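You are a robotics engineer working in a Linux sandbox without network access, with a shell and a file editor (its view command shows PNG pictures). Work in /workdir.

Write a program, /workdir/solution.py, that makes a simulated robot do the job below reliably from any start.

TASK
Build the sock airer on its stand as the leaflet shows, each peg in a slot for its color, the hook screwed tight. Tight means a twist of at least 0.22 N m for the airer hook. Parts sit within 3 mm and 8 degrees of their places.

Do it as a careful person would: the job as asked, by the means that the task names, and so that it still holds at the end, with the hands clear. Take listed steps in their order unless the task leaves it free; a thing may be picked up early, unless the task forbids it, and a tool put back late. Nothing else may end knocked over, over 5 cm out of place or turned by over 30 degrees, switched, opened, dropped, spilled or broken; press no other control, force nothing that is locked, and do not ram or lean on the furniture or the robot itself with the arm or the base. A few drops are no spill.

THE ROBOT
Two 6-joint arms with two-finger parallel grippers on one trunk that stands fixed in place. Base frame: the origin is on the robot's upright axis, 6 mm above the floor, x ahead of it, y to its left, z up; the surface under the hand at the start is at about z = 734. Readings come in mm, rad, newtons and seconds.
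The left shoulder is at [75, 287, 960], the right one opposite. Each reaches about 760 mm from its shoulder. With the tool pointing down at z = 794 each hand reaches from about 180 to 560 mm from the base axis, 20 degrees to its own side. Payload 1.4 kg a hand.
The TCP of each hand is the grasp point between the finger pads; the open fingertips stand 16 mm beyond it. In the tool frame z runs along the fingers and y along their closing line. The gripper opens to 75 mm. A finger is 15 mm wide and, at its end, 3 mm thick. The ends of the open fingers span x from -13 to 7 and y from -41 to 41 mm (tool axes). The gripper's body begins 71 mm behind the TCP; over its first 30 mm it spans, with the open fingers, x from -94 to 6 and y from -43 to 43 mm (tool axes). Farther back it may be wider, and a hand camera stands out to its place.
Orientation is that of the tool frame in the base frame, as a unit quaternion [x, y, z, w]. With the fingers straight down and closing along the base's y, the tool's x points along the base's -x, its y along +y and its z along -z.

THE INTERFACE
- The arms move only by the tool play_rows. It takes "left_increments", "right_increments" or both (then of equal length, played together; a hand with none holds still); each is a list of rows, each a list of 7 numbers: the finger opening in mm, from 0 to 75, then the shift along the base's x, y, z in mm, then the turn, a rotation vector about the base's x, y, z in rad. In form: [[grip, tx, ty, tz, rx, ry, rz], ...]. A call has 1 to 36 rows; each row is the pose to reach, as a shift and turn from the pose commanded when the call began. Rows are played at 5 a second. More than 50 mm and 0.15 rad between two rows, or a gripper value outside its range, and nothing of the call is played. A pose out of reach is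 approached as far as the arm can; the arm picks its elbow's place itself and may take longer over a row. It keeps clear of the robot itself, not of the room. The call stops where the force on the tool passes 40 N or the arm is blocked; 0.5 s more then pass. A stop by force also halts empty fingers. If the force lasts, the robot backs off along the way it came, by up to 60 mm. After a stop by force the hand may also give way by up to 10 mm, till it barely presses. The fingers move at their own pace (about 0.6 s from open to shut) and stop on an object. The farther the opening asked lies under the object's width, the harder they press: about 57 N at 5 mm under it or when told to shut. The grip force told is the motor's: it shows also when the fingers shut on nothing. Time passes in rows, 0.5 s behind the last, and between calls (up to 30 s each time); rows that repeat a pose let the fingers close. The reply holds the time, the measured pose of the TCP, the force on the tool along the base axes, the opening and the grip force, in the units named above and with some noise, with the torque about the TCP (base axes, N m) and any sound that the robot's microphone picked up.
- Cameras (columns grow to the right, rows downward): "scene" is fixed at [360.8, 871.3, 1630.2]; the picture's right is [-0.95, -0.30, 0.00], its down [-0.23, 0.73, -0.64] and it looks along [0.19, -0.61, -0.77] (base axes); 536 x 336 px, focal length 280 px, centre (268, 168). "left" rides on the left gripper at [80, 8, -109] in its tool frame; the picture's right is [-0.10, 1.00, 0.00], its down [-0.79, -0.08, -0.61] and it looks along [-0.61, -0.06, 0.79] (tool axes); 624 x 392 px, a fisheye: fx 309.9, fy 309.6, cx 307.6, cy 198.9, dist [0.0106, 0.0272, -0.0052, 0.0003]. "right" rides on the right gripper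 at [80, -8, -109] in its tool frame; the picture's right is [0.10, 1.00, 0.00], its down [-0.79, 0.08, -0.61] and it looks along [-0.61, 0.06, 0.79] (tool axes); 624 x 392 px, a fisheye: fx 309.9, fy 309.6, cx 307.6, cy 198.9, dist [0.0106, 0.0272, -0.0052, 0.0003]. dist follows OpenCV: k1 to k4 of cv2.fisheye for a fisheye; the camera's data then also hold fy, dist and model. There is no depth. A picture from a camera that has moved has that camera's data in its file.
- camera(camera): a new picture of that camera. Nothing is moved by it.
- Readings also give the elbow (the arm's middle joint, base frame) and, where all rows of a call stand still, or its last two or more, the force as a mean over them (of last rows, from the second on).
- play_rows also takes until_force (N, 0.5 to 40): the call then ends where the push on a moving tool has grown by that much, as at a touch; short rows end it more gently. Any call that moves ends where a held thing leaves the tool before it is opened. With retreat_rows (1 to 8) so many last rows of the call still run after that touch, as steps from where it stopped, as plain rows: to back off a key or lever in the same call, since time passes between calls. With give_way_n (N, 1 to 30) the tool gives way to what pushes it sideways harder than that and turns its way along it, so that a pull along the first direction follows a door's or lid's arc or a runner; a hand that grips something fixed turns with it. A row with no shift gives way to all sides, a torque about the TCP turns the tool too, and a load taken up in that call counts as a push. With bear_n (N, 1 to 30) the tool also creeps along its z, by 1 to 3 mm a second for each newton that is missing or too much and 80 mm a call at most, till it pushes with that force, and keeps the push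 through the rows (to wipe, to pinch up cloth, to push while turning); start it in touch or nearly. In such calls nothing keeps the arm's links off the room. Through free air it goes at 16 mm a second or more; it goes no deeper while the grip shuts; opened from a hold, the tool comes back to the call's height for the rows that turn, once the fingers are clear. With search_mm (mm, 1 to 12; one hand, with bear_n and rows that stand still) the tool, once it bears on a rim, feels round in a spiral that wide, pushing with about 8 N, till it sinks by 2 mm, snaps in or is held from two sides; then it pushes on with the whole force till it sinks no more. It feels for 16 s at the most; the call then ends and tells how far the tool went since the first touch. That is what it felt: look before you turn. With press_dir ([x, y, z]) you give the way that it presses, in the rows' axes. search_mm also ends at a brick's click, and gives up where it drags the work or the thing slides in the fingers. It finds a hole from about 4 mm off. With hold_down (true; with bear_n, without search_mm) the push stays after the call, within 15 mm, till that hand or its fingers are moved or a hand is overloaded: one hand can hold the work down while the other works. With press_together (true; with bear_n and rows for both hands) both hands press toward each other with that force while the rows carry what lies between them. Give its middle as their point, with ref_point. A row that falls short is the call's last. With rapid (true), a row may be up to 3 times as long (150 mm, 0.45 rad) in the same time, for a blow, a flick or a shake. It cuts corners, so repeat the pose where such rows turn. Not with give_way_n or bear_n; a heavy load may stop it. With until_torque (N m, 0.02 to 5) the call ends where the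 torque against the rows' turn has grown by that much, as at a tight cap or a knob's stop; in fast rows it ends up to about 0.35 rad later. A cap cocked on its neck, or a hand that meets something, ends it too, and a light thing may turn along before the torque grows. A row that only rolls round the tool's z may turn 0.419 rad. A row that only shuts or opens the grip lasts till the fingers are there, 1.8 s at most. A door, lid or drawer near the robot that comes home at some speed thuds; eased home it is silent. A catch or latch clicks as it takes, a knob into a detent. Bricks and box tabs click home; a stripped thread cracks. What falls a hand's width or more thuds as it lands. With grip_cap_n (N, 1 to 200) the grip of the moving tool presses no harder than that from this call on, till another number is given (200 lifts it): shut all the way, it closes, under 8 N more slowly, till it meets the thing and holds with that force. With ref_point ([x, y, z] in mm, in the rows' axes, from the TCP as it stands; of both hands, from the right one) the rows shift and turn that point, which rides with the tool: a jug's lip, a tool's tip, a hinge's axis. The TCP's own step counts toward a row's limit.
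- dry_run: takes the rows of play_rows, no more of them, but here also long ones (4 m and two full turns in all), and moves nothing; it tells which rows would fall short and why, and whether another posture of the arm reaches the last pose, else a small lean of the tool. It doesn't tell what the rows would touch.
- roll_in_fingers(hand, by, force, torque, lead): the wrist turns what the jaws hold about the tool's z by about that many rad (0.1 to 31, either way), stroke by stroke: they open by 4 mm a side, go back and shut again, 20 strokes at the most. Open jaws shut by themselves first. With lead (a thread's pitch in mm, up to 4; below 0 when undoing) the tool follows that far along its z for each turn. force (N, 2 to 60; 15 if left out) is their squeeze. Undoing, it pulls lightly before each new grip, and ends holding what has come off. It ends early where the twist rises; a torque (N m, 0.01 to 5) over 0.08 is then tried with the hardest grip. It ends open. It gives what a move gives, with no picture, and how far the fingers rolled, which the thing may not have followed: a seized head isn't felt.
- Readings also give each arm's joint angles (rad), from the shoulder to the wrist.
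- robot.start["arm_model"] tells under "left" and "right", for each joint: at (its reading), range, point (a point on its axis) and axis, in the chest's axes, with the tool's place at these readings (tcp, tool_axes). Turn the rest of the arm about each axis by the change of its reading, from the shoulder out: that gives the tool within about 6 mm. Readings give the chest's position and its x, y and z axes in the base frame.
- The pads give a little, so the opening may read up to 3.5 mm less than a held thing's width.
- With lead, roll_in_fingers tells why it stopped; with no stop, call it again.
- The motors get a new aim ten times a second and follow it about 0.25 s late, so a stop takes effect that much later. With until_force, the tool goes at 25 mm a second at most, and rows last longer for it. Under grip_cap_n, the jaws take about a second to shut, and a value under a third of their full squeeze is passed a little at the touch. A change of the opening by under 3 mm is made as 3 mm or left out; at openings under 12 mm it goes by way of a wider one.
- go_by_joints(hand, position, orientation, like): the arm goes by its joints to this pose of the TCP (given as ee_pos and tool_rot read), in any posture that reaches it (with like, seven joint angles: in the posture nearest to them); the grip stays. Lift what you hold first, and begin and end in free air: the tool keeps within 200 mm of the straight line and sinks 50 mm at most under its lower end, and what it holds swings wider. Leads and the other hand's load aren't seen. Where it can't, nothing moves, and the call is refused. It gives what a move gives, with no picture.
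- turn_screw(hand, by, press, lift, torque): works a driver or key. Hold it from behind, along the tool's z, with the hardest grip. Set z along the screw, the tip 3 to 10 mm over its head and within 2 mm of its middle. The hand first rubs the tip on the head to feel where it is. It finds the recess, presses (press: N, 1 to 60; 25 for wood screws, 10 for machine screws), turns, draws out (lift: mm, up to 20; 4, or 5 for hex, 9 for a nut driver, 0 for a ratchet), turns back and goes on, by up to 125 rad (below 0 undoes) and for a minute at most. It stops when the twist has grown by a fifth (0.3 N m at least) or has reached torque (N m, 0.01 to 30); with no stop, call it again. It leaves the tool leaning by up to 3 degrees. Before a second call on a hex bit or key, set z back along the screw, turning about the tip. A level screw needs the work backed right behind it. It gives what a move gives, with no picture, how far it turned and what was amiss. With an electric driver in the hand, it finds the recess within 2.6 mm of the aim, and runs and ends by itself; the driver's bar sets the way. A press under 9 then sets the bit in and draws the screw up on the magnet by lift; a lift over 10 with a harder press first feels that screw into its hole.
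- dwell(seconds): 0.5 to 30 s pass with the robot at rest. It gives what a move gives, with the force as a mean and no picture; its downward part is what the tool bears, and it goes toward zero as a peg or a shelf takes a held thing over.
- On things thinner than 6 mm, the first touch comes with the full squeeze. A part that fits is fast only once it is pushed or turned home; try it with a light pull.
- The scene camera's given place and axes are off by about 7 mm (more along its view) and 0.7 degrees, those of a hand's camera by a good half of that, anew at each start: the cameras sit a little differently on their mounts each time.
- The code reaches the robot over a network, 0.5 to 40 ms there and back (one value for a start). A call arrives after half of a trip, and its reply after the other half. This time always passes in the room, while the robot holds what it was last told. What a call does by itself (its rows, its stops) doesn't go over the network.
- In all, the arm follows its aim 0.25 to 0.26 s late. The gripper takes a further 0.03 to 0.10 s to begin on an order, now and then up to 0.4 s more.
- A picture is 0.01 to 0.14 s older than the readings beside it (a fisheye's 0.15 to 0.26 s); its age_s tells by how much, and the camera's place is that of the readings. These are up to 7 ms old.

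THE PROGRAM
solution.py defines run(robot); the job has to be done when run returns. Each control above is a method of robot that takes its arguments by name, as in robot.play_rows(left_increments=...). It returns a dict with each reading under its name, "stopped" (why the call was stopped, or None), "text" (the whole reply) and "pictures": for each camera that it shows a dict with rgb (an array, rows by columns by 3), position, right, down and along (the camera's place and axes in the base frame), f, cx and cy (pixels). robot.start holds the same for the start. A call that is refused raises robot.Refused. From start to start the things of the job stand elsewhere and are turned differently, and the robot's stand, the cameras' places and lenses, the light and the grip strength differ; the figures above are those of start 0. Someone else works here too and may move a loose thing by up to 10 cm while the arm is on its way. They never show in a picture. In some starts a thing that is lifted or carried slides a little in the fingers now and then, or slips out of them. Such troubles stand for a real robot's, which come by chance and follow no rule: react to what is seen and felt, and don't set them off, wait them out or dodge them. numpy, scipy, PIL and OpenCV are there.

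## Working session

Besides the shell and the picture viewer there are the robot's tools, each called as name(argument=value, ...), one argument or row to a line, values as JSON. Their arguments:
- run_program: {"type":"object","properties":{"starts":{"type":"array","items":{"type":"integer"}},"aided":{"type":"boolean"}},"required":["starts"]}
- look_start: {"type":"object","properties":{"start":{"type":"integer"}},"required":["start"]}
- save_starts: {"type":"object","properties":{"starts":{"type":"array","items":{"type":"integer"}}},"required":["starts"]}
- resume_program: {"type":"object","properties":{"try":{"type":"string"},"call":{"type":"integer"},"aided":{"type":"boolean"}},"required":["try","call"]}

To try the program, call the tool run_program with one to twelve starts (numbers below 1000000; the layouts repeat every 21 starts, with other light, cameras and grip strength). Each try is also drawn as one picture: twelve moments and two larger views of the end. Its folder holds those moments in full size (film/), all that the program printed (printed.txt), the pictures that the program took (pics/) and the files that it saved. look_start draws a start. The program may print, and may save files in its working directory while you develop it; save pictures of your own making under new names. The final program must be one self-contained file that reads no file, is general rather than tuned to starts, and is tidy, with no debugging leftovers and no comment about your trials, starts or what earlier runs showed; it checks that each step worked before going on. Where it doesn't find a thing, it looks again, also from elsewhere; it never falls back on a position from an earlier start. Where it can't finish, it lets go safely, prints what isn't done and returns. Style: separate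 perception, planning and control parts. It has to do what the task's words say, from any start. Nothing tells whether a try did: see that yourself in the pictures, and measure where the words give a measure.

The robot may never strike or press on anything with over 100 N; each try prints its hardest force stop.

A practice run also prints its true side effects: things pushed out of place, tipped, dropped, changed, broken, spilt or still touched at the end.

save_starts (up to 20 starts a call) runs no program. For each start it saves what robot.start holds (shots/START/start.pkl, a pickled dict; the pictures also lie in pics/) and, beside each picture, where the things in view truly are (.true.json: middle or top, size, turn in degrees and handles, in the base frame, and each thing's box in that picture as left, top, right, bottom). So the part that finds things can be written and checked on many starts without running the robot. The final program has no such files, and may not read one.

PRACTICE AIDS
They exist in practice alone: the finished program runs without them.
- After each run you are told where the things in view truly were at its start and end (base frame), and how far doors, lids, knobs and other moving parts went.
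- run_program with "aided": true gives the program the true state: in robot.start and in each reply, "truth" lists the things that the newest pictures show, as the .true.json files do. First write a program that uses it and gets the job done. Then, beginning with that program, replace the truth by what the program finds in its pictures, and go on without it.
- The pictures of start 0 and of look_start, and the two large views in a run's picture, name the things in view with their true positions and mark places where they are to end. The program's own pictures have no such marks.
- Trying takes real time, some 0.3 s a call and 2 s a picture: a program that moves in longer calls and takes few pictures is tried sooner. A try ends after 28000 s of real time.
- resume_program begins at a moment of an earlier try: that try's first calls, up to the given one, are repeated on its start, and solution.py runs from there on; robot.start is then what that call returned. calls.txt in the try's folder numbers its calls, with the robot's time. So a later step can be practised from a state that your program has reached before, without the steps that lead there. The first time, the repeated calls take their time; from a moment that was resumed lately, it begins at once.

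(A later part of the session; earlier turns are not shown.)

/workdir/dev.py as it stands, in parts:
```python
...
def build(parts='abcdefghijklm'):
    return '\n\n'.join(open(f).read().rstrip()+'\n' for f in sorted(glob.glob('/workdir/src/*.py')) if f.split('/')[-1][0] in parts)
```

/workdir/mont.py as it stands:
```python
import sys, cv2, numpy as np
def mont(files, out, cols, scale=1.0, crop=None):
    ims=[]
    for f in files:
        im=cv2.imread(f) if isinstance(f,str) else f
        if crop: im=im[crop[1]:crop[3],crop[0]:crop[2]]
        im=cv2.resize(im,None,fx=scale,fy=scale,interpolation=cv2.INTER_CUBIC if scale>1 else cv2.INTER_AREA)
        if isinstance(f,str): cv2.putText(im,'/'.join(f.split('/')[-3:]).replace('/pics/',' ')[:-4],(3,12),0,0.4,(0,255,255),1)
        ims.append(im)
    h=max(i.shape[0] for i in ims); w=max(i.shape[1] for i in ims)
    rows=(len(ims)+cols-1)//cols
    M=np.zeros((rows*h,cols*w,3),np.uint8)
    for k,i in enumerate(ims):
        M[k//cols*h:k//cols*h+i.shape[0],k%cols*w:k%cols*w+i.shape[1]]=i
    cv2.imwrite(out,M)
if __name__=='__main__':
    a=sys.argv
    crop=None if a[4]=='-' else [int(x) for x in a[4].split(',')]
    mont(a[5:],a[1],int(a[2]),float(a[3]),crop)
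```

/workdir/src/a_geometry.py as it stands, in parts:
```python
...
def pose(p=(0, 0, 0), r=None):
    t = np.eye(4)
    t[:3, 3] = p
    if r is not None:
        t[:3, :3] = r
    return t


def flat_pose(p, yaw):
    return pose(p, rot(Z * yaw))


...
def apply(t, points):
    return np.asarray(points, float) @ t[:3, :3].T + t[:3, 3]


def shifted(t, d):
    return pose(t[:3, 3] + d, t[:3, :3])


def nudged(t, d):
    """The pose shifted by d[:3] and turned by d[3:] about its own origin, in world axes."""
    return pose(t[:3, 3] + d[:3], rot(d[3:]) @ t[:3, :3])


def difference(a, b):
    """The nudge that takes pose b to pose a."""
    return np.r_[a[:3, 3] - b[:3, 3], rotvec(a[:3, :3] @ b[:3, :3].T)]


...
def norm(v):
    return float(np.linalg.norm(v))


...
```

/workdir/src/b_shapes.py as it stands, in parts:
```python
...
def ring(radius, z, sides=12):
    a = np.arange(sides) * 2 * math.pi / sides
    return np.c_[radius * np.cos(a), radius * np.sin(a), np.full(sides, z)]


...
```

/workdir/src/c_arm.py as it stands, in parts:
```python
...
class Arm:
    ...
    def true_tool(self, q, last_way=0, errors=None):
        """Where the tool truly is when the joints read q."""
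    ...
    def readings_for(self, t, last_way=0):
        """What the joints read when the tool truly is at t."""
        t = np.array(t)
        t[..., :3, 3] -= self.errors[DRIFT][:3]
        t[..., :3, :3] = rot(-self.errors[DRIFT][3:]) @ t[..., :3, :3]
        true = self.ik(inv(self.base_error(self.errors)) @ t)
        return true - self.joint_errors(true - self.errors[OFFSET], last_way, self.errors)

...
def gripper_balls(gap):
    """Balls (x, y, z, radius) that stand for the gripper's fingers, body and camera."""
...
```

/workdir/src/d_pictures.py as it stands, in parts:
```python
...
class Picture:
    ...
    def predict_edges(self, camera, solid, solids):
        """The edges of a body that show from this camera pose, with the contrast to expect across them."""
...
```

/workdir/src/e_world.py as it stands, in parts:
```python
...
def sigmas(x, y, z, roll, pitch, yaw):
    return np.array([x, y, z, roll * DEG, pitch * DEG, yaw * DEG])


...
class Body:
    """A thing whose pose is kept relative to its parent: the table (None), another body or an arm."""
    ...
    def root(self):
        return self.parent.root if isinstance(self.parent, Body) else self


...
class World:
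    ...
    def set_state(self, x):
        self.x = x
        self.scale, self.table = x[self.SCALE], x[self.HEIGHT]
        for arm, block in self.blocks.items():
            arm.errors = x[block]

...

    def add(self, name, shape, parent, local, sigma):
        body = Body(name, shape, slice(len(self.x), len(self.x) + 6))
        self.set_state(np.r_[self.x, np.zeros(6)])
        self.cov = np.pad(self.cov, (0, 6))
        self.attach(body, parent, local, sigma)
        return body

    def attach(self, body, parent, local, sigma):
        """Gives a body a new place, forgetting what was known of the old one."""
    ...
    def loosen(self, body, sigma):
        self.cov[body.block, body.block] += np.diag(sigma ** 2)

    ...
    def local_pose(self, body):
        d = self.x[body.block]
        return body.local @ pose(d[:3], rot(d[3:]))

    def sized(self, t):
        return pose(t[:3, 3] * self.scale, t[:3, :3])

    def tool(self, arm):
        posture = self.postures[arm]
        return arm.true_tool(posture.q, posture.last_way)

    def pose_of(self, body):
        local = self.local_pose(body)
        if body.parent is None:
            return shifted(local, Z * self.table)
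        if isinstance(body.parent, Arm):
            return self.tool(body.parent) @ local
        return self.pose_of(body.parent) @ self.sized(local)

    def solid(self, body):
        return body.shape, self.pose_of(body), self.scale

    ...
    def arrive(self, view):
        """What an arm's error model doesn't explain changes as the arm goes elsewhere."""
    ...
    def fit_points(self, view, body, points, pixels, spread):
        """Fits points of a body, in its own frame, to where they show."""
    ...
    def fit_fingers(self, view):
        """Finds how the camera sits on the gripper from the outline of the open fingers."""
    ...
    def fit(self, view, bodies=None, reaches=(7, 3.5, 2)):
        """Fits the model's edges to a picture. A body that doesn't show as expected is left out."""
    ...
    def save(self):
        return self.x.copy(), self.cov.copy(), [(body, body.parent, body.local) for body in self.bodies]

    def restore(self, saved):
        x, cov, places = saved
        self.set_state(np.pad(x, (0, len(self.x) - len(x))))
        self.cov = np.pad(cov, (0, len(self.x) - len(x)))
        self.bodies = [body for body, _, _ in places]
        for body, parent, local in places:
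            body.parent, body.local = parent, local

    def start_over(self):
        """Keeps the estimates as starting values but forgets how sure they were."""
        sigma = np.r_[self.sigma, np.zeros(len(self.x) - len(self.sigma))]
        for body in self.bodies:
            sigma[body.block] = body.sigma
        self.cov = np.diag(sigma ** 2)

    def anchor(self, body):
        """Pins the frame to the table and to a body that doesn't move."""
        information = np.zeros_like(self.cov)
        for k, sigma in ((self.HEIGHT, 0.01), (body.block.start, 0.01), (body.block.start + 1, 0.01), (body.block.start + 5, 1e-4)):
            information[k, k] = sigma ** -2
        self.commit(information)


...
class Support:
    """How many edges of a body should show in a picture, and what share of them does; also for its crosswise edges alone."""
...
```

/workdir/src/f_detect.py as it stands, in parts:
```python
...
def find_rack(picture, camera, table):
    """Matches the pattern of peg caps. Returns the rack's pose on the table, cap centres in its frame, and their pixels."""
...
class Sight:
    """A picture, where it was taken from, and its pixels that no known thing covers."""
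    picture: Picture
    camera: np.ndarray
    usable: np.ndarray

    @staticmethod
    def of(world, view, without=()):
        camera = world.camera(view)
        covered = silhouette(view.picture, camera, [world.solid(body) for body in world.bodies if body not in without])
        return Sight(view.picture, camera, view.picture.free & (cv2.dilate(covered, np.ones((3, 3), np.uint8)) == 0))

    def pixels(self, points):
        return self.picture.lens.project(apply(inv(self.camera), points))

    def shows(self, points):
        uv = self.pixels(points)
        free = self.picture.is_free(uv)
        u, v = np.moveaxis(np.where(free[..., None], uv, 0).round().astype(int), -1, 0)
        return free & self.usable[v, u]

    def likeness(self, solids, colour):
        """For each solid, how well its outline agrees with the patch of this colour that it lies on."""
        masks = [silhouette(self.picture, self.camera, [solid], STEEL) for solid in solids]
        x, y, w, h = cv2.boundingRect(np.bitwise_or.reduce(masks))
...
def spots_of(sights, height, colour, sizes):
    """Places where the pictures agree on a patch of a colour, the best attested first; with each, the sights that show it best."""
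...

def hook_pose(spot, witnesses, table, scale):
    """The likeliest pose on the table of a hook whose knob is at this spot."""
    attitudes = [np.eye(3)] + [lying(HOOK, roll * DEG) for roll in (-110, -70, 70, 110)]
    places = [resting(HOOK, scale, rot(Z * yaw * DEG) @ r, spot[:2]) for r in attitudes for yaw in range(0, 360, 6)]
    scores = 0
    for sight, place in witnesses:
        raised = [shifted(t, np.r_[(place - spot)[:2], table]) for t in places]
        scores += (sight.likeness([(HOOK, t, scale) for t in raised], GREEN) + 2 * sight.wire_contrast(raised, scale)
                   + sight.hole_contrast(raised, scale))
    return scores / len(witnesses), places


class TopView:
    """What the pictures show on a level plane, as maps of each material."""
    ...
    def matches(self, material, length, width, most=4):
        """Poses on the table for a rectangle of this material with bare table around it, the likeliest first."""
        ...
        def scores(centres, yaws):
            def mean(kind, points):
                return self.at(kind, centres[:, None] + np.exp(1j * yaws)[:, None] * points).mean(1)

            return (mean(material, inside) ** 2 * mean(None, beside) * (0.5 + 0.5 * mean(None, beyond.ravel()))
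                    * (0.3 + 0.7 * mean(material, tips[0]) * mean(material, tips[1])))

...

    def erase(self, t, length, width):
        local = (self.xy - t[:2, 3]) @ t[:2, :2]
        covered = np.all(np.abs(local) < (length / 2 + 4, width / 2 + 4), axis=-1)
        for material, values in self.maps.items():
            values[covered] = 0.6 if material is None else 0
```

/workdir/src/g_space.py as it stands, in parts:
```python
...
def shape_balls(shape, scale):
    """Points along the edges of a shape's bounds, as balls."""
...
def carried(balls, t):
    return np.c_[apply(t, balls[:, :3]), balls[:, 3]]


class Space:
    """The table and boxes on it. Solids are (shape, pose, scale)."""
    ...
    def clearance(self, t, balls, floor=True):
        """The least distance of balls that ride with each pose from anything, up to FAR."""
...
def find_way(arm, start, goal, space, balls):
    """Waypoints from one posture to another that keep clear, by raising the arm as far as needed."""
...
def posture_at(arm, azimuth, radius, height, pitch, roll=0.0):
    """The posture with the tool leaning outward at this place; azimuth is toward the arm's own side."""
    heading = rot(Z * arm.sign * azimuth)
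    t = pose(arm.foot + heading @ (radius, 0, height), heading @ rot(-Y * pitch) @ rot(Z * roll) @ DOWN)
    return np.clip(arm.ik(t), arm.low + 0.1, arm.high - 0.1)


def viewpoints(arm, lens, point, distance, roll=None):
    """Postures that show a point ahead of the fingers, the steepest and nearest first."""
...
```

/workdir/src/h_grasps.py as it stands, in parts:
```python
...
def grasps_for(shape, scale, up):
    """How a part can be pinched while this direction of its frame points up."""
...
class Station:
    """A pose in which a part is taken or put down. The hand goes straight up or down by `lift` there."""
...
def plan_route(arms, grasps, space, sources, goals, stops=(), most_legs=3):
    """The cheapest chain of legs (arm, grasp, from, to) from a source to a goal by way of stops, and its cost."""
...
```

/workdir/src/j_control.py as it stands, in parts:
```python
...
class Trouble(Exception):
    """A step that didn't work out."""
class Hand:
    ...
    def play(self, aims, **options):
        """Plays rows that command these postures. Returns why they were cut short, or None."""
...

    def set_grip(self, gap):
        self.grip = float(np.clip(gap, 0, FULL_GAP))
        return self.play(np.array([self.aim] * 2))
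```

```bash
cd /workdir && python3 - <<'E'
s=open('src/j_control.py').read()
i=s.index("    def set_grip(self")
s=s[:i]+'''    def set_grip(self, gap):
        self.grip = float(np.clip(gap, 0, FULL_GAP))
        return self.play(np.array([self.aim] * 3))

    @property
    def lead(self):
        """How far the commanded pose lies beyond the one reached."""
        return difference(self.arm.fk(self.aim), self.arm.fk(self.q))

    def follow(self, tools):
        """Moves through these true poses, with the command leading as it does now."""
        q = self.arm.readings_for(np.array([self.tool, *tools]))
        return self.play(np.clip(self.aim + q[1:] - q[0], self.arm.low, self.arm.high))

    def nudge(self, d, step=10.0):
        rows = max(1, math.ceil(max(norm(d[:3]) / step, norm(d[3:]) / 0.08)))
        return self.follow([nudged(self.tool, d * (k + 1) / rows) for k in range(rows)])

    def move_to(self, tool, step=10.0):
        return self.nudge(difference(tool, self.tool), step)

    def settle(self, tool, tolerance=0.5, tries=7):
        """Works the tool up to a pose against the joints' friction. Tells whether it got there."""
        if norm(difference(tool, self.tool)[:3]) > 5:
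            self.move_to(tool)
        for attempt in range(tries + 1):
            d = difference(tool, self.tool)
            if max(norm(d[:2]), abs(d[2]) / 2, 100 * norm(d[3:])) < tolerance * (1 + attempt / 10):
                return True
            if attempt == tries or norm(self.lead[:3]) > 16:
                break
            self.nudge(0.6 * d)
        return norm(d[:3]) < 2.5

    def wiggle(self, radius, turn=0.0):
        """Circles sideways, twisting a little, and comes back."""
        here, count = self.tool, 16
        swell = np.sin(np.linspace(0, math.pi, count + 1)[1:]) ** 0.5
        return self.follow([nudged(here, size * np.r_[radius * math.cos(k), radius * math.sin(k), 0, 0, 0, turn * math.sin(1.7 * k)])
                            for k, size in enumerate(np.nan_to_num(swell))])

    def lower(self, tool, push=8.0):
        """Goes straight down onto a pose, working the load past what it catches on. Returns the height that is left."""
        free_lead, top, wiggles = self.lead[2], self.tool[2, 3], [2.5, 4.0]
        for _ in range(24):
            d = difference(tool, self.tool)
            pushing = free_lead - self.lead[2]
            if d[2] > -0.3:
                break
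            if pushing < push:
                steer = 0.5 * d * (top - self.tool[2, 3] < 5)
                steer[2] = -min(9, 2 - d[2], push + 3 - pushing)
                self.nudge(steer, 4)
            elif d[2] < -1.5 and wiggles:
                self.wiggle(wiggles.pop(0), 1.5 * DEG)
            else:
                break
        self.nudge(np.r_[0, 0, max(0, free_lead - self.lead[2] - 5), 0, 0, 0])
        return self.tool[2, 3] - tool[2, 3]
'''
open('src/j_control.py','w').write(s)

s=open('src/e_world.py').read()
s=s.replace('''    def add(self, name, shape, parent, local, sigma):
        body = Body(name, shape, slice(len(self.x), len(self.x) + 6))
        self.set_state(np.r_[self.x, np.zeros(6)])
        self.cov = np.pad(self.cov, (0, 6))
        self.attach(body, parent, local, sigma)
        return body
''','''    def declare(self, name, shape):
        """A body that has no place yet."""
        body = Body(name, shape, slice(len(self.x), len(self.x) + 6))
        self.set_state(np.r_[self.x, np.zeros(6)])
        self.cov = np.pad(self.cov, (0, 6))
        return body
''')
s=s.replace('''        self.set_state(np.pad(x, (0, len(self.x) - len(x))))
        self.cov = np.pad(cov, (0, len(self.x) - len(x)))
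''','''        self.set_state(x.copy())
        self.cov = cov.copy()
''')
s=s.replace('''    def solid(self, body):''','''    def local_to(self, parent, t):
        """A pose in the world as one relative to a parent."""
        if parent is None:
            return shifted(t, -Z * self.table)
        if isinstance(parent, Arm):
            return inv(self.tool(parent)) @ t
        t = inv(self.pose_of(parent)) @ t
        return pose(t[:3, 3] / self.scale, t[:3, :3])

    def placed(self, parent, local):
        if parent is None:
            return shifted(local, Z * self.table)
        if isinstance(parent, Arm):
            return self.tool(parent) @ local
        return self.pose_of(parent) @ self.sized(local)

    def solid(self, body):''')
i=s.index("        local = self.local_pose(body)\n        if body.parent is None:");j=s.index("    def local_to(")
s=s[:i]+"        return self.placed(body.parent, self.local_pose(body))\n\n"+s[j:]
s+='''
    @staticmethod
    def pooled(supports):
        count, cross = sum(s.count for s in supports), sum(s.cross_count for s in supports)
        return Support(count, sum(s.count * s.share for s in supports) / max(count, 1),
                       cross, sum(s.cross_count * s.cross_share for s in supports) / max(cross, 1))

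    @property
    def good(self):
        return self.share > 0.55 and (self.cross_share > 0.45 or self.cross_count < 5)
'''
open('src/e_world.py','w').write(s)

s=open('src/f_detect.py').read()
s=s.replace('''def hook_pose(spot, witnesses, table, scale):
    """The likeliest pose on the table of a hook whose knob is at this spot."""''','''def hook_poses(spot, witnesses, table, scale, most=4):
    """The likeliest poses on the table, with their scores, for a hook whose knob is at this spot."""''')
s=s.replace('''    return scores / len(witnesses), places
''','''    axes = np.array(places)[:, :3, 2]
    for _ in range(most):
        k = scores.argmax()
        yield scores[k] / len(witnesses), places[k]
        scores[axes @ axes[k] > 0.85] = -np.inf
''')
open('src/f_detect.py','w').write(s)
E
git init -q 2>/dev/null; rm src/l_job.py; cat > src/k_scout.py <<'E'
# =============================================================================
# The scout: moves the cameras about and keeps the model of the world up to date.
# =============================================================================

TABLE_GUESS = 734.0
UNSEEN_HEIGHT = 115.0
WORK_RADIUS = 800.0
ON_TABLE = sigmas(4, 4, 0.15, 0.2, 0.05, 1.5)
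ROLLED_ABOUT = sigmas(2, 2, 2, 3, 5, 8)
IN_SLOT = sigmas(0.6, 0.6, 0.15, 0.8, 0.8, 1.5)
INNER_VIEWS = {'left': (-45, -15, 15, 45, 75, 105), 'right': (35, 5, -25, -55)}
OUTER_VIEWS = {'left': (90, 65, 40, 15, -10, -35), 'right': (25, 0, -25, -50)}


class Scout:
    def __init__(self, robot):
        self.world = world = World(robot.start, TABLE_GUESS)
        self.hands = {world.arms[side]: Hand(robot, world, side) for side in HANDS}
        self.rack, self.stand = world.declare('rack', RACK), world.declare('stand', STAND)
        self.spine, self.cover, self.hook = (world.declare(*what) for what in (('spine', SPINE), ('cover strip', COVER), ('hook', HOOK)))
        self.bars = [world.declare('cross bar', BAR) for _ in range(3)]
        self.pegs = [world.declare('peg', PEGS[colour]) for _, colour in RACK_SLOTS]
        self.parked = set()
        self.bare_table = None

    # ----- getting about

    def knows(self, body):
        return body in self.world.bodies

    def bench(self):
        """The stand's pose, turned so that its y points away from the robot."""
        t = self.world.pose_of(self.stand)
        return t if t[:2, 1] @ t[:2, 3] > 0 else t @ flat_pose((0, 0, 0), math.pi)

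    def easel(self):
        """A box for the leaflet, which leans back behind the stand and behind whatever lies there."""
        bench, foot = self.bench(), 175.0
        for shape, t, scale in (self.world.solid(body) for body in self.world.bodies if body.parent is None):
            points = apply(inv(bench) @ t, shape_balls(shape, scale)[:, :3])
            foot = max(foot, points[np.abs(points[:, 0]) < 330, 1].max(initial=0) + 25)
        return bench @ pose((0, foot, 0), rot(-X * 25 * DEG)) @ pose((0, 100, 200)), np.array([300.0, 100.0, 200.0])

    def space(self, without=(), extra=()):
        world = self.world
        solids = [world.solid(body) for body in world.bodies if body not in without and not isinstance(body.root.parent, Arm)]
        if not self.knows(self.stand):
            return Space(world.table + UNSEEN_HEIGHT, solids)
        return Space(world.table, [*solids, *extra], (TRUNK, self.easel()))

    def balls(self, hand):
        balls = gripper_balls(max(hand.gap, hand.grip))
        if hand.held:
            balls = np.r_[balls, carried(shape_balls(hand.held.shape, self.world.scale), hand.held.local)]
        return balls

    def go(self, hand, q):
        self.make_room_for(hand)
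        self.travel(hand, q)

    def travel(self, hand, q):
        way = find_way(hand.arm, hand.q, q, self.space(), self.balls(hand))
        trouble = hand.travel(way) if way else 'no free way'
        if trouble:
            raise Trouble(trouble)

    def park(self, hand):
        if hand not in self.parked:
            self.travel(hand, posture_at(hand.arm, 65 * DEG, 270, 1030, 8 * DEG))
            self.parked.add(hand)

    def make_room_for(self, hand):
        for other in self.hands.values():
            if other is not hand:
                self.park(other)
        self.parked.discard(hand)

    def look(self, hand):
        view = hand.look()
        self.world.arrive(view)
        return view

    def look_from(self, hand, q):
        self.go(hand, q)
        return self.look(hand)

    def look_at(self, hand, point, distance, roll=None):
        space, balls = self.space(), self.balls(hand)
        for q in viewpoints(hand.arm, hand.lens, point, distance, roll):
            if space.clearance(hand.arm.true_tool(q), balls) > 30:
                return self.look_from(hand, q)
        return None

    # ----- the first look round

    def sight_rack(self, view):
        world = self.world
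        found = find_rack(view.picture, world.camera(view), world.table)
        if found:
            place, caps, pixels = found
            if not self.knows(self.rack):
                world.attach(self.rack, None, place, sigmas(40, 40, 0.15, 0.05, 0.05, 10))
                for peg, (slot, _) in zip(self.pegs, RACK_SLOTS):
                    world.attach(peg, self.rack, pose(slot), IN_SLOT)
            world.fit_points(view, self.rack, caps, pixels, 2.0)
            world.fit(view)

    def calibrate(self):
        """Learns each arm's errors from its own fingers and from the rack, seen in several postures."""
        world, hands = self.world, list(self.hands.values())[::-1]
        views = [self.look(hand) for hand in hands]
        for view in views:
            world.fit_fingers(view)
        for view in views:
            if not self.knows(self.rack):
                self.sight_rack(view)
        for azimuth, hand in itertools.product((-15, -45, 15, 45), hands):
            if not self.knows(self.rack):
                self.sight_rack(self.look_from(hand, posture_at(hand.arm, azimuth * DEG, 320, 1030, 15 * DEG)))
        if not self.knows(self.rack):
            raise Trouble('the peg rack is not in sight')
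        for hand in hands:
            for roll, distance in ((0, 330), (-80, 250), (-35, 360), (35, 240), (80, 310)):
                view = self.look_at(hand, apply(world.pose_of(self.rack), Z * RACK_SIZE[2]), distance, roll * DEG)
                if view:
                    self.sight_rack(view)
                    views.append(view)
        return views

    def sweep(self, azimuths, radius, height, pitch):
        views = []
        for hand in self.hands.values():
            for azimuth in azimuths[hand.side]:
                views.append(self.look_from(hand, posture_at(hand.arm, azimuth * DEG, radius, height, pitch * DEG)))
                self.world.fit(views[-1])
        return views

    def survey(self):
        world, loose = self.world, [self.cover, self.spine, *self.bars, self.hook]
        views = self.calibrate()
        for ring_of_views in ((INNER_VIEWS, 330, 1040, 10), (OUTER_VIEWS, 500, 1010, 28)):
            views += self.sweep(*ring_of_views)
            self.search([self.stand], views)
            if self.knows(self.stand):
                self.search(loose, views)
                world.start_over()
                for view in views[:2]:
                    world.fit_fingers(view)
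                for view in views:
                    world.arrive(view)
                    world.fit(view)
                self.search(loose, views)
                if all(map(self.knows, loose)):
                    break
        if not self.knows(self.stand):
            raise Trouble('the stand is not in sight')
        world.anchor(self.stand)
        self.bare_table = TopView([Sight.of(world, view, loose) for view in views], world.table + 5)
        for body in filter(self.knows, loose):
            self.bare_table.cover_up(*world.solid(body))

    # ----- finding what has no place

    def best_views(self, body, views, count=3):
        world = self.world
        solid, solids = world.solid(body), [world.solid(other) for other in world.bodies]

        def worth(view):
            camera = world.camera(view)
            away = camera[:3, 3] - solid[1][:3, 3]
            return len(view.picture.predict_edges(camera, solid, solids).point) * away[2] / norm(away) ** 2

        return sorted(views, key=worth)[::-1][:count]

    def try_place(self, body, parent, local, sigma, views):
        """Puts a body at a supposed place and tells how well the pictures bear that out."""
        world = self.world
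        world.attach(body, parent, local, sigma)
        supports = []
        for view in self.best_views(body, views):
            world.arrive(view)
            world.fit(view, [body])
            supports.append(view.support.pop(body, Support()))
        return Support.pooled(supports)

    def adopt_best(self, body, candidates, views, enough=np.inf):
        """Of (score, parent, pose, sigma) candidates, keeps the best that the pictures bear out."""
        world = self.world
        before = best = world.save()
        best_score = -np.inf
        for score, *place in candidates:
            support = self.try_place(body, *place, views)
            if support.good and score + support.share > best_score:
                best_score, best = score + support.share, world.save()
            world.restore(before)
            if best_score >= enough:
                break
        world.restore(best)
        return best is not before

    def search(self, bodies, views):
        world, top = self.world, None
        bodies = [body for body in bodies if not self.knows(body)]
        sights = [Sight.of(world, view) for view in views] if bodies else []
        for body in bodies:
            if body is self.hook:
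                for spot, witnesses in spots_of(sights, world.table + 14, GREEN, (15, 40)):
                    if norm(spot - self.bench()[:3, 3]) < WORK_RADIUS and self.adopt_best(body, (
                            (score, None, place, ROLLED_ABOUT) for score, place in hook_poses(spot, witnesses, world.table, world.scale)), views):
                        break
            else:
                top = top or TopView(sights, world.table + 8)
                places = top.matches(body.shape.material[0], *(world.scale * (body.shape.high - body.shape.low)[:2]))
                if self.adopt_best(body, ((0, None, place, ON_TABLE) for place in places), views, enough=0):
                    top.cover_up(*world.solid(body))
E
python3 - <<'E'
s=open('/workdir/src/f_detect.py').read()
i=s.index("    def erase(")
s=s[:i]+'''    def cover_up(self, shape, t, scale):
        """Takes a thing that has been found off the maps."""
        outline = apply(t, scale * (np.vstack(shape.pieces)[:, None] + ring(7, 0, 6)).reshape(-1, 3))[:, :2]
        cells = ((outline - self.corner) / self.CELL).round().astype(np.int32)[:, ::-1].copy()
        covered = cv2.fillConvexPoly(np.zeros(self.size, np.uint8), cv2.convexHull(cells), 1) > 0
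        for material, values in self.maps.items():
            values[covered] = 0.6 if material is None else 0
'''
open('/workdir/src/f_detect.py','w').write(s)
E
cat > src/l_worker.py <<'E'
# =============================================================================
# The worker: takes one part and puts it somewhere, looking before each step.
# =============================================================================

HOVER = 30.0
JUST_GRIPPED = sigmas(0.8, 0.8, 0.8, 1.0, 1.0, 1.0)
SEATED = sigmas(0.5, 0.5, 1.0, 1.0, 1.0, 1.5)


@dataclass
class Seat:
    """Where a part belongs on another, and the height from which it is guided there."""
    parent: Body
    local: np.ndarray
    depth: float


class Worker(Scout):
    def observe(self, hand, *bodies):
        """Fits the model to a new picture; tells whether these bodies show as they should."""
        view = self.look(hand)
        self.world.fit(view)
        return all(view.support.get(body, Support()).good for body in bodies)

    def take(self, hand, body, grasp, width, lift):
        world = self.world

        def target():
            return world.pose_of(body) @ grasp

        hand.grip = width + JAW_PLAY
        self.go(hand, hand.arm.readings_for(shifted(target(), Z * HOVER)))
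        world.loosen(body, body.sigma / 4)
        if not self.observe(hand, body):
            raise Trouble(f'the {body.name} is not where it was')
        hand.move_to(shifted(target(), Z * HOVER))
        hand.move_to(target())
        self.observe(hand, body)
        hand.settle(target(), 0.8)
        hand.set_grip(width - 8)
        if abs(hand.gap - width + 1) > 4:
            raise Trouble(f'the {body.name} is not between the fingers')
        world.attach(body, hand.arm, inv(grasp), JUST_GRIPPED)
        hand.held = body
        hand.move_to(shifted(hand.tool, Z * lift))
        self.observe(hand, body)

    def put(self, hand, parent, local, depth, width):
        world, body = self.world, hand.held

        def target(height=0.0):
            return shifted(world.placed(parent, local), Z * height) @ inv(body.local)

        self.go(hand, hand.arm.readings_for(target(depth + 14)))
        world.loosen(body, JUST_GRIPPED)
        self.observe(hand, body)
        hand.settle(target(depth + 4), 1.0)
        self.observe(hand, body)
        hand.settle(target(depth + 3))
        left = hand.lower(target())
        print('left %.1f' % left)
        hand.set_grip(width + JAW_PLAY)
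        hand.held = None
        world.attach(body, parent, local, SEATED if parent else ON_TABLE)
        hand.move_to(shifted(hand.tool, Z * HOVER))
        self.observe(hand, body)
        print('seat', difference(body.local, local) / np.r_[1, 1, 1, DEG, DEG, DEG])
E
cat > harness.py <<'E'
"""development only"""
import sys,os,time,pickle,io,types,glob
os.environ['OMP_NUM_THREADS']='1';os.environ['OPENBLAS_NUM_THREADS']='1'
import numpy as np,cv2
np.set_printoptions(precision=1,suppress=True,linewidth=200)
A=types.ModuleType('airer');sys.modules['airer']=A
for f in sorted(glob.glob('/workdir/src/*.py')): exec(compile(open(f).read(),f,'exec'),A.__dict__)
SH={'BAR':A.BAR,'SPINE':A.SPINE,'COVER':A.COVER,'STAND':A.STAND,'RACK':A.RACK,'HOOK':A.HOOK,**{'P%d'%k:v for k,v in A.PEGS.items()}}
class Rob:
    def __init__(s,robot,calls=0): s.r=robot;s.start=robot.start;s.Refused=robot.Refused;s.calls=calls;s.last=robot.start
    def __getattr__(s,n):
        def f(**k):
            s.calls+=1;r=getattr(s.r,n)(**k)
            if n!='camera': s.last=r
            if n=='camera': s.pic=r['pictures'][k['camera']]
            extra=[l for l in r['text'].split('\n') if not l.startswith(('time_s','left_','right_','chest')) and l.strip()]
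            if n!='camera' and (r.get('stopped') or extra): log('  call',s.calls,n,r.get('stopped'),' | '.join(extra)[:300])
            return r
        return f
LOG=open('log.txt','a') if os.getcwd()!='/workdir' else sys.stdout
def log(*a): print(*a,file=LOG,flush=True)
def dump(obj,path,light=False):
    class P(pickle.Pickler):
        def persistent_id(s,o):
            if isinstance(o,A.Shape): return [k for k,v in SH.items() if v is o][0]
            if isinstance(o,Rob): return 'robot'
            if light and isinstance(o,A.TopView): return 'none'
    P(open(path,'wb')).dump(obj)
def load(path,robot=None):
    class U(pickle.Unpickler):
        def persistent_load(s,k): return robot if k=='robot' else SH.get(k)
    return U(open(path,'rb')).load()
def overlay(W,view,rgb,zoom=2):
    im=cv2.resize(rgb[...,::-1],None,fx=zoom,fy=zoom,interpolation=cv2.INTER_CUBIC);c=W.camera(view);sol={b:W.solid(b) for b in W.bodies}
    for b in W.bodies:
        e=view.picture.predict_edges(c,sol[b],sol.values());s=view.support.get(b)
        col=(0,0,255) if s is None or not s.good else (255,0,255) if isinstance(b.parent,A.Arm) else (0,160,0)
        for p in e.pixel: cv2.circle(im,tuple((((p+0.5)*zoom-0.5)*8).astype(int)),9,col,-1,cv2.LINE_AA,3)
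    return im
def install(job,rob):
    os.makedirs('dbg',exist_ok=True);look=A.Hand.look;fit=A.World.fit;state={'view':None}
    def look2(h):
        v=look(h);state['view']=v;return v
    def fit2(W,v,*a,**k):
        new=v is state['view'] and job.bare_table is not None
        if new: state['view']=None;dump((W,v.arm,v.posture,rob.pic),'dbg/%04d.pkl'%rob.calls);before={b:A.inv(W.camera(v))@W.pose_of(b) for b in W.bodies}
        r=fit(W,v,*a,**k)
        if new:
            cv2.imwrite('dbg/%04d.jpg'%rob.calls,overlay(W,v,rob.pic['rgb']),[1,88])
            log('  look',rob.calls,v.arm.side[0],' '.join('%s%s:%d/%.2f/%d/%.2f d%.1f'%(b.name[:5],'*' if isinstance(b.parent,A.Arm) else '',s.count,s.share,s.cross_count,s.cross_share,A.norm(A.difference(A.inv(W.camera(v))@W.pose_of(b),before[b])[:3])) for b,s in v.support.items() if b in W.bodies and (b.name!='peg' or isinstance(b.parent,A.Arm) or not s.good)))
        return r
    A.Hand.look=look2;A.World.fit=fit2
def checkpoint(job,rob,name):
    dump((job,rob.calls),'ck_%s.pkl'%name);log('checkpoint',name,'call',rob.calls,'cpu %.0f'%time.process_time())
def begin(robot,cls,ck=None):
    rob=Rob(robot)
    if ck: job,rob.calls=load(ck,rob)
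    else: job=cls(rob)
    install(job,rob);return job,rob
E
cat > solution.py <<'E'
import sys
sys.path.insert(0,'/workdir')
from harness import *
globals().update({k:v for k,v in A.__dict__.items() if not k.startswith('_') and k!='run'})
def run(robot):
    J,rob=begin(robot,Worker);W=J.world
    J.survey();checkpoint(J,rob,'survey');print([b.name for b in W.bodies if b.name!='peg'],W.scale)
    def do(bs,parent,local,depth):
        b=bs[0];G=grasps_for(b.shape,W.scale,W.pose_of(b)[2,:3])
        goals=[Station(W.placed(parent,l),depth+14,about=l) for y in (0,math.pi) for l in [local@flat_pose((0,0,0),y)]]
        c,legs=plan_route(list(J.hands),G,J.space(bs if len(bs)==1 else ()),[Station(W.pose_of(x),30,about=x) for x in bs],goals)
        arm,g,a,e=legs[0];h=J.hands[arm];log('do',b.name,arm.side,c,g[:3,3])
        J.take(h,a.about,g,G.width,30);log('gap',h.gap,G.width,difference(a.about.local,inv(g))/np.r_[1,1,1,DEG,DEG,DEG]);J.put(h,parent,e.about,depth*W.scale,G.width);return a.about
    do([J.spine],J.stand,pose((0,0,75)),22);bars=list(J.bars)
    for x in (0,-100,100): bars.remove(do(bars,J.spine,flat_pose((x,0,14),math.pi/2),33 if x==0 else 22))
    checkpoint(J,rob,'bars')
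    do([J.cover],J.spine,pose((0,0,26)),21);checkpoint(J,rob,'cover')
E
```

```text
(no output)
```

run_program(
  starts=[1],
)

```text
start 1: the program crashed; ended at 179 s after 122 calls; force stops 0; side effects: airer bar is still touched; picture: runs/014_start1/film.png
truly, at the start (base frame, mm): airer spine middle [566.0, 324.0, 755.0], turned -1.0 degrees; cross bar middle [481.0, 219.0, 737.0], turned 11.0 degrees; cross bar middle [559.0, 590.0, 737.0], turned -30.0 degrees; cross bar middle [596.0, 436.0, 737.0], turned 168.0 degrees; cover strip middle [585.0, -79.0, 736.0], turned 89.0 degrees; red hanging peg middle [451.0, -277.0, 774.0], turned -96.0 degrees; red hanging peg middle [359.0, -213.0, 774.0], turned -96.0 degrees; yellow hanging peg middle [316.0, -155.0, 774.0], turned -96.0 degrees; yellow hanging peg middle [304.0, -260.0, 774.0], turned -96.0 degrees; yellow hanging peg middle [347.0, -319.0, 774.0], turned -96.0 degrees; yellow hanging peg middle [414.0, -166.0, 774.0], turned -96.0 degrees; yellow hanging peg middle [402.0, -271.0, 774.0], turned -96.0 degrees; yellow hanging peg middle [445.0, -330.0, 774.0], turned -96.0 degrees; blue hanging peg middle [310.0, -207.0, 774.0], turned -96.0 degrees; blue hanging peg middle [298.0, -313.0, 774.0], turned -96.0 degrees; blue hanging peg middle [365.0, -160.0, 774.0], turned -96.0 degrees
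truly, at the end (base frame, mm): airer spine middle [496.0, 72.0, 829.0], turned -97.0 degrees; cross bar middle [467.0, 220.0, 747.0], turned 11.0 degrees; cross bar middle [559.0, 590.0, 737.0], turned -30.0 degrees; cross bar middle [494.0, 62.0, 841.0], turned 175.0 degrees; cover strip middle [585.0, -79.0, 736.0], turned 89.0 degrees; red hanging peg middle [451.0, -277.0, 774.0], turned -96.0 degrees; yellow hanging peg middle [304.0, -260.0, 774.0], turned -96.0 degrees; yellow hanging peg middle [347.0, -319.0, 774.0], turned -96.0 degrees; yellow hanging peg middle [402.0, -271.0, 774.0], turned -96.0 degrees; yellow hanging peg middle [445.0, -330.0, 774.0], turned -96.0 degrees; blue hanging peg middle [298.0, -313.0, 774.0], turned -96.0 degrees; blue hanging peg middle [353.0, -266.0, 774.0], turned -96.0 degrees; blue hanging peg middle [396.0, -324.0, 774.0], turned -96.0 degrees; airer hook middle [378.0, -1.0, 742.0], turned 147.0 degrees; sock airer leaflet middle [799.0, -30.0, 864.0], turned -111.0 degrees
['rack', 'stand', 'cover strip', 'spine', 'cross bar', 'cross bar', 'cross bar', 'hook'] 0.9812152182307555
left 0.0
seat [-0.4 -0.   0.9  0.1  0.  -0. ]
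left 30.7
seat [0. 0. 0. 0. 0. 0.]
Traceback (most recent call last):
  File "solution.py", line 15, in run
    for x in (0,-100,100): bars.remove(do(bars,J.spine,flat_pose((x,0,14),math.pi/2),33 if x==0 else 22))
                                       ~~^^^^^^^^^^^^^^^^^^^^^^^^^^^^^^^^^^^^^^^^^^^^^^^^^^^^^^^^^^^^^^^
  File "solution.py", line 13, in do
    J.take(h,a.about,g,G.width,30);log('gap',h.gap,G.width,difference(a.about.local,inv(g))/np.r_[1,1,1,DEG,DEG,DEG]);J.put(h,parent,e.about,depth*W.scale,G.width);return a.about
                                                                                                                      ~~~~~^^^^^^^^^^^^^^^^^^^^^^^^^^^^^^^^^^^^^^^^
  File "/workdir/src/l_worker.py", line 54, in put
    self.go(hand, hand.arm.readings_for(target(depth + 14)))
    ~~~~~~~^^^^^^^^^^^^^^^^^^^^^^^^^^^^^^^^^^^^^^^^^^^^^^^^^
  File "/workdir/src/k_scout.py", line 59, in go
    self.travel(hand, q)
    ~~~~~~~~~~~^^^^^^^^^
  File "/workdir/src/k_scout.py", line 65, in travel
    raise Trouble(trouble)
airer.Trouble: no free way
```

```bash
cd /workdir && cat runs/014_start1/log.txt; ls runs/014_start1 runs/014_start1/dbg; python3 mont.py v/a.png 2 0.62 - $(ls runs/014_start1/dbg/*.jpg | head -12 | tail -10)
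```

```text
  call 3 play_rows None left joints allow a turn about the tool's z of: [2.094, -2.094]
  call 4 play_rows None right joints allow a turn about the tool's z of: [2.094, -2.094]
  call 6 play_rows None right joints allow a turn about the tool's z of: [0.873, -3.316]
  call 8 play_rows None right joints allow a turn about the tool's z of: [1.396, -2.967]
  call 10 play_rows None right joints allow a turn about the tool's z of: [2.443, -1.745]
  call 12 play_rows None right joints allow a turn about the tool's z of: [3.316, -0.873]
  call 14 play_rows None right joints allow a turn about the tool's z of: [2.094, -2.094]
  call 15 play_rows None left joints allow a turn about the tool's z of: [2.094, -2.094]
  call 17 play_rows None left joints allow a turn about the tool's z of: [0.698, -3.316]
  call 19 play_rows None left joints allow a turn about the tool's z of: [1.571, -2.618]
  call 21 play_rows None left joints allow a turn about the tool's z of: [2.793, -1.396]
  call 23 play_rows None left joints allow a turn about the tool's z of: [0.175, -0.698]
  call 25 play_rows None left joints allow a turn about the tool's z of: [2.094, -2.094]
  call 27 play_rows None left joints allow a turn about the tool's z of: [2.094, -2.094]
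  call 29 play_rows None left joints allow a turn about the tool's z of: [2.094, -2.094]
  call 31 play_rows None left joints allow a turn about the tool's z of: [2.094, -2.094]
  call 33 play_rows None left joints allow a turn about the tool's z of: [2.094, -2.094]
  call 35 play_rows None left joints allow a turn about the tool's z of: [2.094, -2.094]
  call 37 play_rows None left joints allow a turn about the tool's z of: [2.094, -2.094]
  call 38 play_rows None right joints allow a turn about the tool's z of: [2.094, -2.094]
  call 40 play_rows None right joints allow a turn about the tool's z of: [2.094, -2.094]
  call 42 play_rows None right joints allow a turn about the tool's z of: [2.094, -2.094]
  call 44 play_rows None right joints allow a turn about the tool's z of: [2.094, -2.094]
checkpoint survey call 45 cpu 19
do spine left 0.025556451226003606 [-2.9  0.  18.5]
  call 46 play_rows None right joints allow a turn about the tool's z of: [2.094, -2.094]
  call 47 play_rows None left joints allow a turn about the tool's z of: [2.094, -2.094]
  look 48 l stand:17/0.94/11/0.91 d0.5 cover:6/0.83/6/0.83 d0.5 spine:125/0.98/41/0.95 d0.9 cross:127/0.95/36/1.00 d0.6 cross:150/1.00/31/1.00 d1.2 cross:96/0.97/30/1.00 d1.6
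  call 49 play_rows None left joints allow a turn about the tool's z of: [2.094, -2.094]
  call 50 play_rows None left joints allow a turn about the tool's z of: [2.094, -2.094]
  look 51 l stand:6/1.00/4/1.00 d0.5 spine:86/0.94/23/0.91 d1.2 cross:126/1.00/34/1.00 d0.7 cross:132/0.99/26/0.96 d1.7 cross:69/0.93/23/0.96 d2.1
  call 52 play_rows None left joints allow a turn about the tool's z of: [2.094, -2.094]
  call 53 play_rows None left joints allow a turn about the tool's z of: [2.094, -2.094]
  call 54 play_rows None left joints allow a turn about the tool's z of: [2.094, -2.094]
  call 55 play_rows None left joints allow a turn about the tool's z of: [2.094, -2.094]
  call 56 play_rows None left joints allow a turn about the tool's z of: [2.094, -2.094]
  look 57 l stand:14/0.93/9/0.89 d2.8 spine*:70/0.96/20/0.85 d2.0 cross:132/1.00/36/1.00 d3.0 cross:158/1.00/31/1.00 d3.8 cross:87/0.93/28/0.96 d3.8
gap 26.9 27.474026110461153 [-1.5  0.1 -0.9 -0.1 -0.4  0. ]
  call 58 play_rows None left joints allow a turn about the tool's z of: [0.873, -3.316]
  look 59 l rack:10/0.90/9/1.00 d2.5 stand:39/0.59/19/0.26 d3.0 cover:156/0.81/33/0.94 d3.3 spine*:68/0.85/20/1.00 d0.3 hook:41/0.85/25/0.92 d2.6
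  call 60 play_rows None left joints allow a turn about the tool's z of: [0.873, -3.316]
  call 61 play_rows None left joints allow a turn about the tool's z of: [0.873, -3.316]
  look 62 l rack:12/0.92/11/1.00 d2.1 stand:34/0.65/14/0.29 d1.5 cover:150/0.81/30/0.93 d1.8 spine*:68/0.84/20/1.00 d0.1 hook:41/0.83/25/0.88 d1.7
  call 63 play_rows None left joints allow a turn about the tool's z of: [0.873, -3.316]
  call 64 play_rows None left joints allow a turn about the tool's z of: [0.873, -3.316]
  call 65 play_rows None left joints allow a turn about the tool's z of: [0.873, -3.316]
  call 66 play_rows None left joints allow a turn about the tool's z of: [0.873, -3.316]
  call 67 play_rows None left joints allow a turn about the tool's z of: [0.873, -3.316]
  call 68 play_rows None left joints allow a turn about the tool's z of: [0.873, -3.316]
  call 69 play_rows None left joints allow a turn about the tool's z of: [0.873, -3.316]
  call 70 play_rows None left joints allow a turn about the tool's z of: [0.873, -3.316]
  call 71 play_rows None left joints allow a turn about the tool's z of: [0.873, -3.316]
  call 72 play_rows None left joints allow a turn about the tool's z of: [0.873, -3.316]
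  call 73 play_rows None left joints allow a turn about the tool's z of: [0.873, -3.316]
  call 74 play_rows None left joints allow a turn about the tool's z of: [0.873, -3.316]
  call 75 play_rows None left joints allow a turn about the tool's z of: [0.873, -3.316]
  call 76 play_rows None left joints allow a turn about the tool's z of: [0.873, -3.316]
  call 77 play_rows None left joints allow a turn about the tool's z of: [0.873, -3.316]
  call 78 play_rows None left joints allow a turn about the tool's z of: [0.873, -3.316]
  look 79 l rack:14/0.71/11/0.91 d1.3 stand:81/0.77/32/0.41 d0.9 cover:128/0.84/29/0.97 d1.1 spine:120/0.85/37/0.89 d0.3 hook:42/0.79/26/0.85 d1.0
do cross bar left 0.5899752500827904 [32.4  0.  18.6]
  call 80 play_rows None left joints allow a turn about the tool's z of: [1.571, -2.618]
  look 81 l cover:14/1.00/9/1.00 d2.0 cross:98/0.97/30/1.00 d1.2 cross:149/0.94/43/0.88 d1.9 cross:135/1.00/36/1.00 d1.9
  call 82 play_rows None left joints allow a turn about the tool's z of: [1.571, -2.618]
  call 83 play_rows None left joints allow a turn about the tool's z of: [1.571, -2.618]
  look 84 l cross:90/0.91/28/0.93 d1.0 cross:163/0.95/48/0.90 d1.2 cross:128/0.99/36/0.97 d1.3
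  call 85 play_rows None left joints allow a turn about the tool's z of: [1.571, -2.618]
  call 86 play_rows None left joints allow a turn about the tool's z of: [1.571, -2.618]
  call 87 play_rows None left joints allow a turn about the tool's z of: [1.571, -2.618]
  call 88 play_rows None left joints allow a turn about the tool's z of: [1.571, -2.618]
  call 89 play_rows None left joints allow a turn about the tool's z of: [1.571, -2.618]
  call 90 play_rows None left joints allow a turn about the tool's z of: [1.571, -2.618]
  call 91 play_rows None left joints allow a turn about the tool's z of: [1.571, -2.618]
  look 92 l cover:14/1.00/9/1.00 d1.0 cross:96/0.97/28/0.96 d0.7 cross*:147/0.88/48/0.65 d4.7 cross:135/1.00/36/1.00 d0.7
gap 26.4 27.47052568788978 [ 3.   0.   2.8 -0.2  0.6 -0. ]
  call 93 play_rows None left joints allow a turn about the tool's z of: [2.443, -1.571]
  look 94 l rack:39/1.00/25/1.00 d1.1 stand:59/0.68/47/0.60 d0.8 cover:40/1.00/13/1.00 d0.7 spine:228/0.81/84/0.93 d1.1 cross:76/0.95/16/0.88 d0.8 cross*:131/0.89/43/0.84 d1.8 cross:6/1.00/5/1.00 d0.8
  call 95 play_rows None left joints allow a turn about the tool's z of: [2.443, -1.571]
  look 96 l rack:37/1.00/24/1.00 d0.8 stand:61/0.74/47/0.66 d1.0 cover:25/0.96/11/0.91 d1.1 spine:229/0.80/84/0.96 d0.9 cross:78/0.96/16/0.88 d1.1 cross*:138/0.93/48/0.90 d0.1
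  call 97 play_rows None left joints allow a turn about the tool's z of: [2.443, -1.571]
  call 98 play_rows None left joints allow a turn about the tool's z of: [2.443, -1.571]
  call 99 play_rows None left joints allow a turn about the tool's z of: [2.443, -1.571]
  call 100 play_rows None left joints allow a turn about the tool's z of: [2.443, -1.571]
  call 101 play_rows None left joints allow a turn about the tool's z of: [2.443, -1.571]
  call 102 play_rows None left joints allow a turn about the tool's z of: [2.443, -1.571]
  call 103 play_rows None left joints allow a turn about the tool's z of: [2.443, -1.571]
  call 104 play_rows None left joints allow a turn about the tool's z of: [2.443, -1.571]
  call 105 play_rows None left joints allow a turn about the tool's z of: [2.443, -1.571]
  call 106 play_rows None left joints allow a turn about the tool's z of: [2.443, -1.571]
  call 107 play_rows None left joints allow a turn about the tool's z of: [2.443, -1.571]
  call 108 play_rows None left joints allow a turn about the tool's z of: [2.443, -1.571]
  call 109 play_rows None left joints allow a turn about the tool's z of: [2.443, -1.571]
  call 110 play_rows None left joints allow a turn about the tool's z of: [2.443, -1.571]
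  look 111 l rack:39/1.00/25/1.00 d1.3 stand:59/0.54/51/0.53 d1.3 cover:65/0.95/16/1.00 d1.6 spine:231/0.80/81/0.93 d1.2 cross:69/0.93/13/0.77 d1.2 cross:125/0.11/37/0.03 d1.2 cross:13/0.92/10/0.90 d1.2
do cross bar left 0.6347504274305811 [-34.2   0.   18.5]
  call 112 play_rows None left joints allow a turn about the tool's z of: [2.618, -1.571]
  look 113 l stand:83/0.73/51/0.57 d2.0 cover:56/0.95/22/0.95 d2.2 spine:26/0.69/4/0.00 d1.9 cross:150/0.93/43/0.81 d1.8 cross:26/0.23/2/0.00 d1.9 cross:100/0.94/13/0.54 d2.8
  call 114 play_rows None left joints allow a turn about the tool's z of: [2.618, -1.571]
  call 115 play_rows None left joints allow a turn about the tool's z of: [2.618, -1.571]
  look 116 l stand:75/0.75/46/0.59 d0.2 cover:42/1.00/14/1.00 d0.2 spine:11/0.45/0/0.00 d0.2 cross:161/0.94/48/0.81 d0.4 cross:14/0.14/0/0.00 d0.2 cross:77/0.79/15/0.60 d0.3
  call 117 play_rows None left joints allow a turn about the tool's z of: [2.618, -1.571]
  call 118 play_rows None left joints allow a turn about the tool's z of: [2.618, -1.571]
  call 119 play_rows None left joints allow a turn about the tool's z of: [2.618, -1.571]
  call 120 play_rows None left joints allow a turn about the tool's z of: [2.618, -1.571]
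  call 121 play_rows None left joints allow a turn about the tool's z of: [2.618, -1.571]
  look 122 l stand:78/0.77/46/0.61 d2.5 cover:51/0.96/20/0.95 d3.1 spine:10/0.50/0/0.00 d2.6 cross*:140/0.81/48/0.56 d3.3 cross:14/0.00/0/0.00 d2.6 cross:114/0.78/14/0.29 d2.3
gap 26.4 27.46735126147848 [ 2.5  0.3  1.6 -0.2  0.4 -0.7]
runs/014_start1:
calls.txt
ck_survey.pkl
dbg
film
film.png
log.txt
pics
printed.txt
solution.py

runs/014_start1/dbg:
0048.jpg
0048.pkl
0051.jpg
0051.pkl
0057.jpg
0057.pkl
0059.jpg
0059.pkl
0062.jpg
0062.pkl
0079.jpg
0079.pkl
0081.jpg
0081.pkl
0084.jpg
0084.pkl
0092.jpg
0092.pkl
0094.jpg
0094.pkl
0096.jpg
0096.pkl
0111.jpg
0111.pkl
0113.jpg
0113.pkl
0116.jpg
0116.pkl
0122.jpg
0122.pkl
```

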